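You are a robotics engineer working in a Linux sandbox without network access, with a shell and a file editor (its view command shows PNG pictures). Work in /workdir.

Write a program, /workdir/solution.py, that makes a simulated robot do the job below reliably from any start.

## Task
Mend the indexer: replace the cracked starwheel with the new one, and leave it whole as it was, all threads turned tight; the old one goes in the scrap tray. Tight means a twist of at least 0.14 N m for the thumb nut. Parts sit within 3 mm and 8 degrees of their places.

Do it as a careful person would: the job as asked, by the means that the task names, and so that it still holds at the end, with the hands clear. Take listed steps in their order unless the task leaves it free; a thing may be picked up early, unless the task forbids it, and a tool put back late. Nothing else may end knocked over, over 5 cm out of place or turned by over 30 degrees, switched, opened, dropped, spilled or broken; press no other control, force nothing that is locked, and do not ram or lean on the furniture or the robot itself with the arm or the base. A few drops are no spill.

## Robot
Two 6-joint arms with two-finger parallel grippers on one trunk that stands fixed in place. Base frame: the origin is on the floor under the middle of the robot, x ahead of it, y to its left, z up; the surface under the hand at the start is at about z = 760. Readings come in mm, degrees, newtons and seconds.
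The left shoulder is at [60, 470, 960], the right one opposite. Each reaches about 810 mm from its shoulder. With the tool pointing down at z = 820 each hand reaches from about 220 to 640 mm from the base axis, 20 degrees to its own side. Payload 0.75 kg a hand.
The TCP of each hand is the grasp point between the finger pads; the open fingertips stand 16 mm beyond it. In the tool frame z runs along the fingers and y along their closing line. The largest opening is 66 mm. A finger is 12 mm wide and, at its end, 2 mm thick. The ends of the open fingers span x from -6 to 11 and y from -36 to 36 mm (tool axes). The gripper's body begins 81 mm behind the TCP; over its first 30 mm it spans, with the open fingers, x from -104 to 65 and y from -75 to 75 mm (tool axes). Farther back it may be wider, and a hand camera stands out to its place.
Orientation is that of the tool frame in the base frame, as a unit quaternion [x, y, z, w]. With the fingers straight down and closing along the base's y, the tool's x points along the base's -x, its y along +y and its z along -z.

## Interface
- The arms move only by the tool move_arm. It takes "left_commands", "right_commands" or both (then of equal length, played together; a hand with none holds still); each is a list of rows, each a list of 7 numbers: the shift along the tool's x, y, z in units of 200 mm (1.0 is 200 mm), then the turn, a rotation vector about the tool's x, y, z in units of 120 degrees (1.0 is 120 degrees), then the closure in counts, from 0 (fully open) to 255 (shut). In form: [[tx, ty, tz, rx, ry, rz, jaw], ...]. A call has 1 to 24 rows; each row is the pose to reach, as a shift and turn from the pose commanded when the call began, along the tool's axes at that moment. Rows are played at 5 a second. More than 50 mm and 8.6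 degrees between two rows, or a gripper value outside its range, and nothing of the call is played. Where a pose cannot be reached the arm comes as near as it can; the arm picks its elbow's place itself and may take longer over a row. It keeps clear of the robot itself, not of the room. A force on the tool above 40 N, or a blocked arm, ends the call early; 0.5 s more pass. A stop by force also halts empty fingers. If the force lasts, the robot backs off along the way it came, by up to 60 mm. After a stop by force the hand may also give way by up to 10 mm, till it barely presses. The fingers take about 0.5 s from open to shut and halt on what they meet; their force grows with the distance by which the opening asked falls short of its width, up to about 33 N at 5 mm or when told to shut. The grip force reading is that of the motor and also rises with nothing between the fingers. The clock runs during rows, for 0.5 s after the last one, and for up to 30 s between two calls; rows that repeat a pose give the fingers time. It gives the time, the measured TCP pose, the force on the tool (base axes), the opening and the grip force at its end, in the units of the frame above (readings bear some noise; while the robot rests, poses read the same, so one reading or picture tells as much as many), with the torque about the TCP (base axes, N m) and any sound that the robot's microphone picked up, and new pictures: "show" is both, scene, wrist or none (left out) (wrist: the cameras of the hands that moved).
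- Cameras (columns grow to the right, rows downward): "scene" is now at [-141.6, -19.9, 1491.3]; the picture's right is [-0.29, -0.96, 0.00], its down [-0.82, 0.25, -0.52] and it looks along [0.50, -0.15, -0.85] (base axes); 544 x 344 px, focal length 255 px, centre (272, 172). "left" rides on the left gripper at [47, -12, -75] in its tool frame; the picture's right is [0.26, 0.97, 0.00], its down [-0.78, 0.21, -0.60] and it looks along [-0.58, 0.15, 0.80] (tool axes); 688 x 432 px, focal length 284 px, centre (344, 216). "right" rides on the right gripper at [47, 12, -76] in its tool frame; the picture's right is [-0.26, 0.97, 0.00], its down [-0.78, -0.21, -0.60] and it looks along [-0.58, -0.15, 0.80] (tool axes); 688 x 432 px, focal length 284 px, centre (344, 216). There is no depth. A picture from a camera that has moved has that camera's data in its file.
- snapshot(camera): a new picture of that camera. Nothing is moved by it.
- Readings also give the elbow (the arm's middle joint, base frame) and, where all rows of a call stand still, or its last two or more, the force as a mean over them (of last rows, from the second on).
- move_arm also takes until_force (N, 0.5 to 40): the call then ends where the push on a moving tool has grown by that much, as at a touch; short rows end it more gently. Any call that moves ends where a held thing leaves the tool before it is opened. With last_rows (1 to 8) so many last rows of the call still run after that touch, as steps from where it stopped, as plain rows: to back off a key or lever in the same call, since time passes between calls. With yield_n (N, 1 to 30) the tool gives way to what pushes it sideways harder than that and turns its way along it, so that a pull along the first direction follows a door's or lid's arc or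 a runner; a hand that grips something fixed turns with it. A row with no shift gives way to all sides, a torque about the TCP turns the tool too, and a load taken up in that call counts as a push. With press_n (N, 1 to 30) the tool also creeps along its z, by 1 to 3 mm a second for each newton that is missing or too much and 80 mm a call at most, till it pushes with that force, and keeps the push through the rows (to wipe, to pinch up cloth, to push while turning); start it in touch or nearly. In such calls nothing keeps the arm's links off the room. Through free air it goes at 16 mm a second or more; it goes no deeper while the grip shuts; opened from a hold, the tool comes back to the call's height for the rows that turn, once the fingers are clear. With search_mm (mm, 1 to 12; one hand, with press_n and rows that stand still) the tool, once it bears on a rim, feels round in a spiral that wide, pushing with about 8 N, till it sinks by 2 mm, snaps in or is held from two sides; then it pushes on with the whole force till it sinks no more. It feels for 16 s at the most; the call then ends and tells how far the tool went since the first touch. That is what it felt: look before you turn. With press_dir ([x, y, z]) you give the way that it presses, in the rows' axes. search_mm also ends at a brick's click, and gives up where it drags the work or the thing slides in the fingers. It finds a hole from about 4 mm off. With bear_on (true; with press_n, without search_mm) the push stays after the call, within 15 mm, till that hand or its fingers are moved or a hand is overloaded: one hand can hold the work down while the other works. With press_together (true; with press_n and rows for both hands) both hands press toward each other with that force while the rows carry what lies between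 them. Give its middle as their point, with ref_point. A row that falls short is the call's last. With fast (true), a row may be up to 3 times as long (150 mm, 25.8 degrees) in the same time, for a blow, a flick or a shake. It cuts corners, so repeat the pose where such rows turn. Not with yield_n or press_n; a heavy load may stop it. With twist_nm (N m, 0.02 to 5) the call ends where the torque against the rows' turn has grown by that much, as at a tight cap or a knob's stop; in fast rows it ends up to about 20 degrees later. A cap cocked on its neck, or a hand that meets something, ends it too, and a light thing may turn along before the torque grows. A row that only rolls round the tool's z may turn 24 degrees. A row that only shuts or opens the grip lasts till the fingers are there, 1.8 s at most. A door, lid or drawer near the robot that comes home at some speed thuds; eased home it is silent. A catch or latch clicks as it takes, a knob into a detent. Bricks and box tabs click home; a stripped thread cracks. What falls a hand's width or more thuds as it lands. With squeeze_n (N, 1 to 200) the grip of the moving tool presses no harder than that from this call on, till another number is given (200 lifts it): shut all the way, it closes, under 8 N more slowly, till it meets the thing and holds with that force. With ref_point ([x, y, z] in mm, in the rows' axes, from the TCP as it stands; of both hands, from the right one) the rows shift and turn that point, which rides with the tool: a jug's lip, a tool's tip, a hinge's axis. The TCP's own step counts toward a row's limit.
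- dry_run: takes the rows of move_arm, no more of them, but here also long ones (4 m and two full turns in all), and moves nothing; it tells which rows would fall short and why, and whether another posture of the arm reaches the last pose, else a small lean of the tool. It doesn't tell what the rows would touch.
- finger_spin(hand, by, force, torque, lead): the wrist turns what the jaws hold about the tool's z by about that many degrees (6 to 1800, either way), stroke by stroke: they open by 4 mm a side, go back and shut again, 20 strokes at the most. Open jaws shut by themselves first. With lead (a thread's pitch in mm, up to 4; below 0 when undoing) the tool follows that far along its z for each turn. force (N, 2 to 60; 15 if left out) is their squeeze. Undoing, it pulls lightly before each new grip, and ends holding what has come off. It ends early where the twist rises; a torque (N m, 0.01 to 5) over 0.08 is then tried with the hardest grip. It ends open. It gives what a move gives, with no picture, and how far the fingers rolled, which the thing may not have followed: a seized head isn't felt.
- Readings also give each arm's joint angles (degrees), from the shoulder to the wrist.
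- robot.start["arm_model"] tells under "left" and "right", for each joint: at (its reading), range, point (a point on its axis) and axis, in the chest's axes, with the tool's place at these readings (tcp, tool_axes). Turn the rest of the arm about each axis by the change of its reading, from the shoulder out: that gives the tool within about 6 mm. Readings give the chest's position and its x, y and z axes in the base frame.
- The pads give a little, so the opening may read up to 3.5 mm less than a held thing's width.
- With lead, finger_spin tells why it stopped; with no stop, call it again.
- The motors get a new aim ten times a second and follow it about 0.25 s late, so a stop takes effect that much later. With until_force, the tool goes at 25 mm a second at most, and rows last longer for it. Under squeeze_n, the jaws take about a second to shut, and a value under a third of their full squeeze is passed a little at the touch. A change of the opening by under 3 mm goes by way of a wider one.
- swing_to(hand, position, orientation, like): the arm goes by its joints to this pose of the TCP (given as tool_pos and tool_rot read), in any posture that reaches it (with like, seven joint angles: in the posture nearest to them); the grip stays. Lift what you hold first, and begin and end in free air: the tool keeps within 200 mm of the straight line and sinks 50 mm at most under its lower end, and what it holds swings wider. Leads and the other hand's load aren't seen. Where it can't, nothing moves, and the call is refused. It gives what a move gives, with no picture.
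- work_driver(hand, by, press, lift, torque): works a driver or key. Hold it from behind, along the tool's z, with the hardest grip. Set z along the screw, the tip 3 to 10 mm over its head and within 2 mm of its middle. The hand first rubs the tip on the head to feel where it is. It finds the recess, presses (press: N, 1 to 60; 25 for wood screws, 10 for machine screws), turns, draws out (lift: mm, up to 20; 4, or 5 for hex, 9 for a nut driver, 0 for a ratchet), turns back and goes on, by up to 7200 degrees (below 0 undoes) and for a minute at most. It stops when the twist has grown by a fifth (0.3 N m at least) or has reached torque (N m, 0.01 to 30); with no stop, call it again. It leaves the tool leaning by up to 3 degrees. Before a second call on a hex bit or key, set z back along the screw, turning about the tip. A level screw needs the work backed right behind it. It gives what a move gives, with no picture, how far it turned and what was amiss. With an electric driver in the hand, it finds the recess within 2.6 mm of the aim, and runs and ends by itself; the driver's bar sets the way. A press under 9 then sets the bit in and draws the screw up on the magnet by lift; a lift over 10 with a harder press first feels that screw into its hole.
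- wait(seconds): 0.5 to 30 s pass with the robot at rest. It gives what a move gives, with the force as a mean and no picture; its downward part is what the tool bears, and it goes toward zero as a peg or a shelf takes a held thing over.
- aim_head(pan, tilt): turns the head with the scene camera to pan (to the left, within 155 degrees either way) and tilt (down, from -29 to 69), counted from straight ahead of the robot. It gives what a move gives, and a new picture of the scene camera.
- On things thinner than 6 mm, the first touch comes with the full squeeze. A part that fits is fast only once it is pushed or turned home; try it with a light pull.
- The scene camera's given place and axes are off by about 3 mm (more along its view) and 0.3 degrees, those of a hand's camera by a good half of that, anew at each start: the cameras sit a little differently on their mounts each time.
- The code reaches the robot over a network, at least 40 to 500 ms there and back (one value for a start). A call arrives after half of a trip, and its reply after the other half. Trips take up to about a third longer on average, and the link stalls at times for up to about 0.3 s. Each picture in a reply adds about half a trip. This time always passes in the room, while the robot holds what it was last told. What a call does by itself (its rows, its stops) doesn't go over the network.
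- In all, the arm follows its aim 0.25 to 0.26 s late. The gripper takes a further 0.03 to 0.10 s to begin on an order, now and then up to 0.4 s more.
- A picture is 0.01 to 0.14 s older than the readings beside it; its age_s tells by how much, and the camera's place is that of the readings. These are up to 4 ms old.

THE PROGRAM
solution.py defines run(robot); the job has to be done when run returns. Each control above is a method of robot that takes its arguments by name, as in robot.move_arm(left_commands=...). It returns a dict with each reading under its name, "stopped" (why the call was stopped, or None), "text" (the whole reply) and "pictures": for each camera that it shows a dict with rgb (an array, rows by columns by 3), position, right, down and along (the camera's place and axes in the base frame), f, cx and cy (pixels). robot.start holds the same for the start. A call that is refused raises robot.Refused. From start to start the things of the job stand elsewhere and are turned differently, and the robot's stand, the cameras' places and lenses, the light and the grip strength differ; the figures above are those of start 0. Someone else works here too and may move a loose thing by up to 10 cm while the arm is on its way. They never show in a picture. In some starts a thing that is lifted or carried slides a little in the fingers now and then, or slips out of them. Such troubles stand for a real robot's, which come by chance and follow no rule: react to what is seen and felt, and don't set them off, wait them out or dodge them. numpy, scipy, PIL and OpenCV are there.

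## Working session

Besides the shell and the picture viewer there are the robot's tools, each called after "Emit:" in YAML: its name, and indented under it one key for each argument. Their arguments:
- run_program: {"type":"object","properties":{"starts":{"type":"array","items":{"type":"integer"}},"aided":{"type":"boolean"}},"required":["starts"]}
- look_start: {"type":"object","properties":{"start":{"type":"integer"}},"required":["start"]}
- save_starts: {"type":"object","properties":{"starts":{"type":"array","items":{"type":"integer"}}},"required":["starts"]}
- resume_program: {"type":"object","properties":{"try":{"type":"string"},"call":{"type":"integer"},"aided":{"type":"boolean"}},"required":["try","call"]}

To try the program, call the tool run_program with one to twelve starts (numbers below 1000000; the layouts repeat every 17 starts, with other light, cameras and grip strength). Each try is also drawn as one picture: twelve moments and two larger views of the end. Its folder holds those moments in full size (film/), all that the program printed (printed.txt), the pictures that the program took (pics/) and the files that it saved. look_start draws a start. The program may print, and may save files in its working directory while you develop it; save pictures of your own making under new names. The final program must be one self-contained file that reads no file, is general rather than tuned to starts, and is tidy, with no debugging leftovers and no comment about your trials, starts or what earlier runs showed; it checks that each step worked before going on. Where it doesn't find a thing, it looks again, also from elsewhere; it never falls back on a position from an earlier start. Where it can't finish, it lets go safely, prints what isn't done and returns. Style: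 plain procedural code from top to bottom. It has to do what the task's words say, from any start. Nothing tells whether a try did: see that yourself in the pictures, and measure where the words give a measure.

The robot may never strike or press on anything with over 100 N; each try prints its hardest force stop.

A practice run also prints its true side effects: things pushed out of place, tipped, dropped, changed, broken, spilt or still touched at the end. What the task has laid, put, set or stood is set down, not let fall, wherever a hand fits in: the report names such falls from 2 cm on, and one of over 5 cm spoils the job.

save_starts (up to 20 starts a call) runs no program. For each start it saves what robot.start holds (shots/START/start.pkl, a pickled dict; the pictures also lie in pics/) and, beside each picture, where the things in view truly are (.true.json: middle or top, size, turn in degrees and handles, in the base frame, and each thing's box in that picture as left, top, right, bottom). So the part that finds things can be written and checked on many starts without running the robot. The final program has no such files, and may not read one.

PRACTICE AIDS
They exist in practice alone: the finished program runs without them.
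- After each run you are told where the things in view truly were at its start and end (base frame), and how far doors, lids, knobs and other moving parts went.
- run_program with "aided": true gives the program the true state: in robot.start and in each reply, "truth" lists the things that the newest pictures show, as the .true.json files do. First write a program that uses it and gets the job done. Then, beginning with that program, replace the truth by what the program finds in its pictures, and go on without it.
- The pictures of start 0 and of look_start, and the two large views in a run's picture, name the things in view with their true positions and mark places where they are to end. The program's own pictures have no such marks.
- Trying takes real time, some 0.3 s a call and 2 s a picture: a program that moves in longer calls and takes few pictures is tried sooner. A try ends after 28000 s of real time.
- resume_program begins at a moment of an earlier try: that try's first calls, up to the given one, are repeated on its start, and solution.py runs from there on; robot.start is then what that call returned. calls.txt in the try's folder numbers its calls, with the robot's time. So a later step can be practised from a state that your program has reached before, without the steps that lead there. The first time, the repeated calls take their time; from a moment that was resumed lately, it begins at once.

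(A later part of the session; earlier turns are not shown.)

Emit:
run_program:
  starts: [1,4,15]
  aided: true

```text
start 1: the program ran to its end; ended at 673 s after 406 calls; force stops 0; side effects: none; picture: runs/019_start1/film.png
truly, at the start (base frame, mm): new starwheel middle [378.0, -336.0, 770.0], turned -124.0 degrees; thrust collar middle [410.0, -38.0, 817.0], turned -90.0 degrees; thumb nut middle [410.0, -38.0, 831.0], turned -90.0 degrees; cracked starwheel middle [410.0, -38.0, 801.0], turned -90.0 degrees; scrap tray top [320.0, 120.0, 764.0], turned -90.0 degrees; scrap tray middle [320.0, 120.0, 771.0], turned -90.0 degrees; indexer leaflet middle [494.0, 272.0, 893.0], turned -89.0 degrees; driver disc middle [412.0, -95.0, 794.0], turned to 0.0 degrees (shut 0.0, open 360.0)
truly, at the end (base frame, mm): new starwheel middle [410.0, -38.0, 801.0], turned -90.0 degrees; thrust collar middle [410.0, -38.0, 817.0], turned -74.0 degrees; thumb nut middle [410.0, -38.0, 831.0], turned 126.0 degrees; cracked starwheel middle [323.0, 108.0, 774.0], turned -90.0 degrees; scrap tray top [320.0, 120.0, 764.0], turned -90.0 degrees; indexer leaflet middle [494.0, 272.0, 893.0], turned -89.0 degrees; scrap tray middle [320.0, 120.0, 771.0], turned -90.0 degrees; driver disc middle [412.0, -95.0, 794.0], turned to -0.7 degrees (shut 0.0, open 360.0)
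truly, parts that move: driver disc turns from 0 (shut) to 360 (open) degrees: 0 at the start, -1.4 to 0 on the way, -0.7 at the end
8.91 [-0.06, -0.04, 0.1] (410.0, -38.0, 68.0, 14.0, 0)
316 grasp thumb nut 23.70 [  0.3   0.  -20.4  -0.1   0.3  -0.5]
317 do up 3 -119.11 [-0.04, 0.01, 0.1] (410.0, -38.0, 68.0, -106.0, 0)
321 grasp thumb nut 23.40 [  0.6   0.  -20.5  -0.1   0.2  -0.4]
322 do up 4 -118.73 [-0.1, 0.03, 0.11] (410.0, -38.0, 68.0, 133.0, 0)
325 grasp thumb nut 23.70 [ -0.5   0.  -21.6   0.    0.5   0.8]
326 do up 5 -118.46 [-0.19, 0.01, 0.08] (410.0, -38.0, 67.0, 12.0, 0)
331 grasp thumb nut 23.70 [ -0.1   0.  -21.   -0.1   0.4  -0.2]
332 do up 6 -118.66 [-0.2, 0.03, 0.05] (410.0, -38.0, 67.0, -107.0, 0)
336 grasp thumb nut 23.70 [  0.6   0.  -19.9  -0.2   0.4  -0.1]
337 do up 7 -119.12 [-0.17, 0.02, 0.08] (410.0, -38.0, 67.0, 132.0, 0)
340 grasp thumb nut 23.70 [ -1.2   0.  -20.2  -0.3   0.9   0.7]
341 do up 8 -119.29 [-0.02, -0.09, 0.12] (410.0, -38.0, 66.0, 13.0, 0)
346 grasp thumb nut 23.70 [  0.6   0.  -18.9  -0.3   0.4  -0.3]
347 do up 9 -119.60 [-0.07, 0.11, 0.11] (410.0, -38.0, 66.0, -108.0, 0)
355 grasp thumb nut 23.50 [ -0.4   0.  -20.2  -0.2   0.7  -0.3]
356 do up 10 -119.59 [-0.13, 0.06, 0.08] (410.0, -38.0, 66.0, 129.0, 0)
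362 grasp thumb nut 23.40 [ -0.1   0.  -20.1  -0.3   0.6  -0.2]
363 do up 11 -118.98 [-0.1, -0.2, 0.07] (410.0, -38.0, 65.0, 9.0, 0)
367 grasp thumb nut 23.40 [ -1.    0.  -20.9  -0.3   0.7  -0.3]
368 do up 12 -118.76 [-0.21, 0.08, 0.07] (410.0, -38.0, 65.0, -111.0, 0)
372 grasp thumb nut 23.40 [ -1.1   0.  -20.6  -0.4   0.9   0.3]
373 do up 13 -118.90 [-0.22, 0.03, 0.06] (410.0, -38.0, 65.0, 129.0, 0)
378 grasp thumb nut 23.40 [  0.7   0.  -19.7  -0.2   0.5  -0.2]
379 do up 14 -118.99 [-0.11, 0.1, 0.1] (410.0, -38.0, 64.0, 10.0, 0)
387 grasp thumb nut 23.20 [  1.5   0.  -19.3  -0.    0.4  -0.2]
388 do up 15 -119.25 [-0.18, 0.08, 0.1] (410.0, -38.0, 64.0, -109.0, 0)
393 grasp thumb nut 23.40 [ -1.7   0.  -21.1  -0.4   1.   -0. ]
394 do up 16 -119.09 [-0.28, -0.07, 0.25] (410.0, -38.0, 64.0, 131.0, 0)
395 tighten 0.26 0.08 (410.0, -38.0, 64.0, 130.0, 0)
396 tighten 0.28 0.08 (410.0, -38.0, 64.0, 128.0, 0)
397 tighten 0.28 0.08 (410.0, -38.0, 64.0, 128.0, 0)
398 tighten 0.28 0.08 (410.0, -38.0, 64.0, 127.0, 0)
399 tighten 0.34 0.08 (410.0, -38.0, 64.0, 126.0, 0)
402 site 0.77 [-0.4  0.9 -0.2  0.3 -0.3 -0.2] [-9.9 -2.6  2.9  2.   4.3 -1.9]
402 on post thumb nut 0.89 [ 0.3  0.2 62.2 -0.   0.   7.9] (410.0, -38.0, 64.0, 126.0, 0)
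CHECKPOINT screwing the thumb nut tight 402 664.3
The indexer is mended and the cracked starwheel is in the scrap tray.

start 4: the program ran to its end; ended at 661 s after 440 calls; force stops 0; side effects: none; picture: runs/019_start4/film.png
truly, at the start (base frame, mm): new starwheel middle [480.0, -241.0, 770.0], turned -161.0 degrees; thrust collar middle [460.0, -38.0, 817.0], turned -90.0 degrees; thumb nut middle [460.0, -38.0, 831.0], turned -90.0 degrees; cracked starwheel middle [460.0, -38.0, 801.0], turned -90.0 degrees; scrap tray top [370.0, 120.0, 764.0], turned -90.0 degrees; scrap tray middle [370.0, 120.0, 771.0], turned -90.0 degrees; driver disc middle [462.0, -95.0, 794.0], turned to 0.0 degrees (shut 0.0, open 360.0); indexer leaflet middle [545.0, 297.0, 893.0], turned -91.0 degrees
truly, at the end (base frame, mm): new starwheel middle [460.0, -38.0, 801.0], turned -90.0 degrees; thumb nut middle [460.0, -38.0, 831.0], turned 3.0 degrees; cracked starwheel middle [372.0, 114.0, 774.0], turned -91.0 degrees; scrap tray top [370.0, 120.0, 764.0], turned -90.0 degrees; scrap tray middle [370.0, 120.0, 771.0], turned -90.0 degrees; indexer leaflet middle [545.0, 297.0, 893.0], turned -91.0 degrees; driver disc middle [462.0, -95.0, 794.0], turned to 3.0 degrees (shut 0.0, open 360.0)
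truly, parts that move: driver disc turns from 0 (shut) to 360 (open) degrees: 0 at the start, 0 to 3.1 on the way, 3 at the end
 0.  -20.5  -0.   -0.   -0.2]
342 do up 3 -119.25 [0.04, -0.2, 0.04] (460.0, -38.0, 68.0, 159.0, 0)
350 grasp thumb nut 23.40 [ -1.3   0.  -19.6  -0.1   0.1  -0.3]
351 do up 4 -119.13 [0.1, -0.15, 0.08] (460.0, -38.0, 68.0, 39.0, 0)
361 grasp thumb nut 23.40 [  0.2   0.  -18.2   0.1   0.2   0.1]
362 do up 5 -119.65 [0.12, -0.11, 0.09] (460.0, -38.0, 67.0, -81.0, 0)
366 grasp thumb nut 23.10 [  0.8   0.  -21.8  -0.1  -0.2  -0.6]
367 do up 6 -119.28 [-0.02, 0.09, 0.09] (460.0, -38.0, 67.0, 160.0, 0)
371 grasp thumb nut 23.40 [  0.3   0.  -18.   -0.    0.1  -0.5]
372 do up 7 -119.17 [-0.12, 0.08, 0.07] (460.0, -38.0, 67.0, 41.0, 0)
377 grasp thumb nut 23.40 [  0.2   0.  -20.1   0.1   0.1  -0.3]
378 do up 8 -119.36 [-0.15, 0.11, 0.08] (460.0, -38.0, 66.0, -79.0, 0)
383 grasp thumb nut 23.40 [ -0.7   0.  -20.2   0.1  -0.    0.1]
384 do up 9 -119.33 [-0.22, 0.04, 0.07] (460.0, -38.0, 66.0, 161.0, 0)
388 grasp thumb nut 23.40 [  1.    0.  -21.2  -0.2   0.1  -0.3]
389 do up 10 -118.95 [-0.02, 0.09, 0.09] (460.0, -38.0, 66.0, 42.0, 0)
393 grasp thumb nut 23.40 [  0.6   0.  -21.1  -0.2   0.3   0.5]
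394 do up 11 -118.87 [0.1, -0.13, 0.08] (460.0, -38.0, 65.0, -78.0, 0)
399 grasp thumb nut 23.40 [  0.4   0.  -19.6  -0.   -0.   -0.1]
400 do up 12 -119.11 [-0.16, -0.06, 0.07] (460.0, -38.0, 65.0, 162.0, 0)
405 grasp thumb nut 23.70 [ -0.6   0.  -20.1   0.    0.2   0.3]
406 do up 13 -118.95 [-0.21, 0.05, 0.1] (460.0, -38.0, 65.0, 42.0, 0)
411 grasp thumb nut 23.70 [  0.1   0.  -21.8   0.2  -0.    0.3]
412 do up 14 -119.43 [-0.06, 0.08, 0.1] (460.0, -38.0, 64.0, -77.0, 0)
415 grasp thumb nut 23.40 [  0.6   0.  -22.1   0.   -0.2   0.4]
416 do up 15 -118.98 [-0.06, -0.1, 0.08] (460.0, -38.0, 64.0, 163.0, 0)
422 grasp thumb nut 23.40 [  0.2   0.  -21.4   0.    0.2  -0.1]
423 do up 16 -119.68 [0.02, 0.12, 0.07] (460.0, -38.0, 64.0, 42.0, 0)
429 grasp thumb nut 23.40 [  1.1   0.  -18.1  -0.1  -0.3  -0.2]
      STOP 430 stopped in row 9 (right hand): the torque grew by the amount asked; the commanded pose is now the measured one
430 do up 17 -36.87 [-0.2, 0.05, -0.21] (460.0, -38.0, 64.0, 4.0, 0)
431 tighten 0.20 0.08 (460.0, -38.0, 64.0, 4.0, 0)
432 tighten 0.33 0.08 (460.0, -38.0, 64.0, 3.0, 0)
435 site 0.84 [-0.3 -0.2  0.2  0.1  0.   0. ] [ 4.2  4.2 -1.9 -1.6 -1.3 -2. ]
435 on post thumb nut 0.92 [ 0.3  0.3 63.4  0.   0.  -8.9] (460.0, -38.0, 64.0, 3.0, 0)
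CHECKPOINT screwing the thumb nut tight 435 652.9
The indexer is mended and the cracked starwheel is in the scrap tray.

start 15: the program ran to its end; ended at 582 s after 407 calls; force stops 0; side effects: none; picture: runs/019_start15/film.png
truly, at the start (base frame, mm): new starwheel middle [480.0, -116.0, 770.0], turned 36.0 degrees; thrust collar middle [460.0, 62.0, 817.0], turned -90.0 degrees; thumb nut middle [460.0, 62.0, 831.0], turned -90.0 degrees; cracked starwheel middle [460.0, 62.0, 801.0], turned -90.0 degrees; scrap tray top [370.0, 220.0, 764.0], turned -90.0 degrees; driver disc middle [462.0, 5.0, 794.0], turned to 0.0 degrees (shut 0.0, open 360.0); scrap tray middle [370.0, 220.0, 771.0], turned -90.0 degrees; indexer leaflet middle [551.0, 375.0, 893.0], turned -90.0 degrees
truly, at the end (base frame, mm): new starwheel middle [460.0, 62.0, 801.0], turned 90.0 degrees; thrust collar middle [460.0, 62.0, 817.0], turned -99.0 degrees; thumb nut middle [460.0, 62.0, 831.0], turned -112.0 degrees; cracked starwheel middle [367.0, 220.0, 774.0], turned -90.0 degrees; scrap tray top [370.0, 220.0, 764.0], turned -90.0 degrees; scrap tray middle [370.0, 220.0, 771.0], turned -90.0 degrees; indexer leaflet middle [551.0, 375.0, 893.0], turned -90.0 degrees; driver disc middle [462.0, 5.0, 794.0], turned to -0.0 degrees (shut 0.0, open 360.0)
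truly, parts that move: driver disc turns from 0 (shut) to 360 (open) degrees: 0 at the start, 0 to 0 on the way, -0 at the end
2   0.1   0.3   0.5]
316 do up 4 -118.99 [-0.27, -0.04, 0.07] (460.0, 62.0, 68.0, -93.0, 0)
320 grasp thumb nut 23.70 [ -0.2   0.  -20.6   0.2   0.2  -0.2]
321 do up 5 -118.90 [-0.22, 0.0, 0.06] (460.0, 62.0, 67.0, 147.0, 0)
324 grasp thumb nut 23.70 [ -0.2   0.  -20.9   0.3   0.1   0.6]
325 do up 6 -118.71 [-0.11, 0.09, 0.1] (460.0, 62.0, 67.0, 29.0, 0)
331 grasp thumb nut 23.70 [ -0.1   0.  -20.3   0.1   0.2  -0.1]
332 do up 7 -118.93 [-0.07, 0.29, 0.06] (460.0, 62.0, 67.0, -90.0, 0)
337 grasp thumb nut 23.30 [ -1.3   0.  -21.2   0.1   0.2  -0.1]
338 do up 8 -119.66 [-0.04, 0.09, 0.04] (460.0, 62.0, 66.0, 150.0, 0)
343 grasp thumb nut 23.70 [ -0.7   0.  -19.6   0.2   0.2  -0.5]
344 do up 9 -119.45 [-0.12, 0.1, 0.05] (460.0, 62.0, 66.0, 31.0, 0)
351 grasp thumb nut 23.30 [  0.6   0.  -19.7  -0.1  -0.1  -0.2]
352 do up 10 -119.29 [-0.18, -0.08, 0.12] (460.0, 62.0, 66.0, -88.0, 0)
359 grasp thumb nut 23.30 [ -0.4   0.  -21.2  -0.    0.2  -0.1]
360 do up 11 -119.57 [-0.07, -0.06, 0.1] (460.0, 62.0, 65.0, 152.0, 0)
368 grasp thumb nut 23.30 [ -1.    0.  -19.4   0.1   0.4  -0.1]
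369 do up 12 -119.82 [-0.23, 0.09, 0.1] (460.0, 62.0, 65.0, 32.0, 0)
374 grasp thumb nut 23.30 [  0.1   0.  -21.    0.2  -0.1  -0.2]
375 do up 13 -119.30 [0.09, 0.26, 0.04] (460.0, 62.0, 65.0, -87.0, 0)
380 grasp thumb nut 23.30 [ -0.5   0.  -19.3  -0.    0.2  -0.4]
381 do up 14 -120.06 [-0.22, -0.1, 0.11] (460.0, 62.0, 64.0, 153.0, 0)
385 grasp thumb nut 23.30 [ -0.1   0.  -20.4   0.2   0.2  -0.5]
386 do up 15 -119.29 [-0.15, 0.18, 0.08] (460.0, 62.0, 64.0, 34.0, 0)
391 grasp thumb nut 23.30 [ -0.3   0.  -19.6   0.2  -0.   -0.5]
392 do up 16 -119.92 [-0.05, 0.0, 0.11] (460.0, 62.0, 64.0, -86.0, 0)
396 grasp thumb nut 23.30 [ -0.3   0.  -21.    0.1  -0.   -0.5]
      STOP 397 stopped in row 7 (left hand): the torque grew by the amount asked; the commanded pose is now the measured one
397 do up 17 -27.08 [-0.08, -0.04, -0.28] (460.0, 62.0, 64.0, -112.0, 0)
398 tighten 0.17 0.07 (460.0, 62.0, 64.0, -112.0, 0)
399 tighten 0.22 0.07 (460.0, 62.0, 64.0, -112.0, 0)
400 tighten 0.33 0.07 (460.0, 62.0, 64.0, -112.0, 0)
      402 move l [457.5  66.7 866.9] [ 1.8 -2.6 13.1 -1.  -1.1  1. ] [-0.9, -0.6, -3.9] 39.2
403 site 0.76 [-0.5 -0.3 -0.2 -0.1  0.4 -0.1] [ 0.2  5.6 -3.1  3.9 -1.  -1.2]
403 on post thumb nut 0.83 [-0.5  0.2 63.6 -0.  -0.   4.4] (460.0, 62.0, 64.0, -112.0, 0)
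CHECKPOINT screwing the thumb nut tight 403 575.0
The indexer is mended and the cracked starwheel is in the scrap tray.
```

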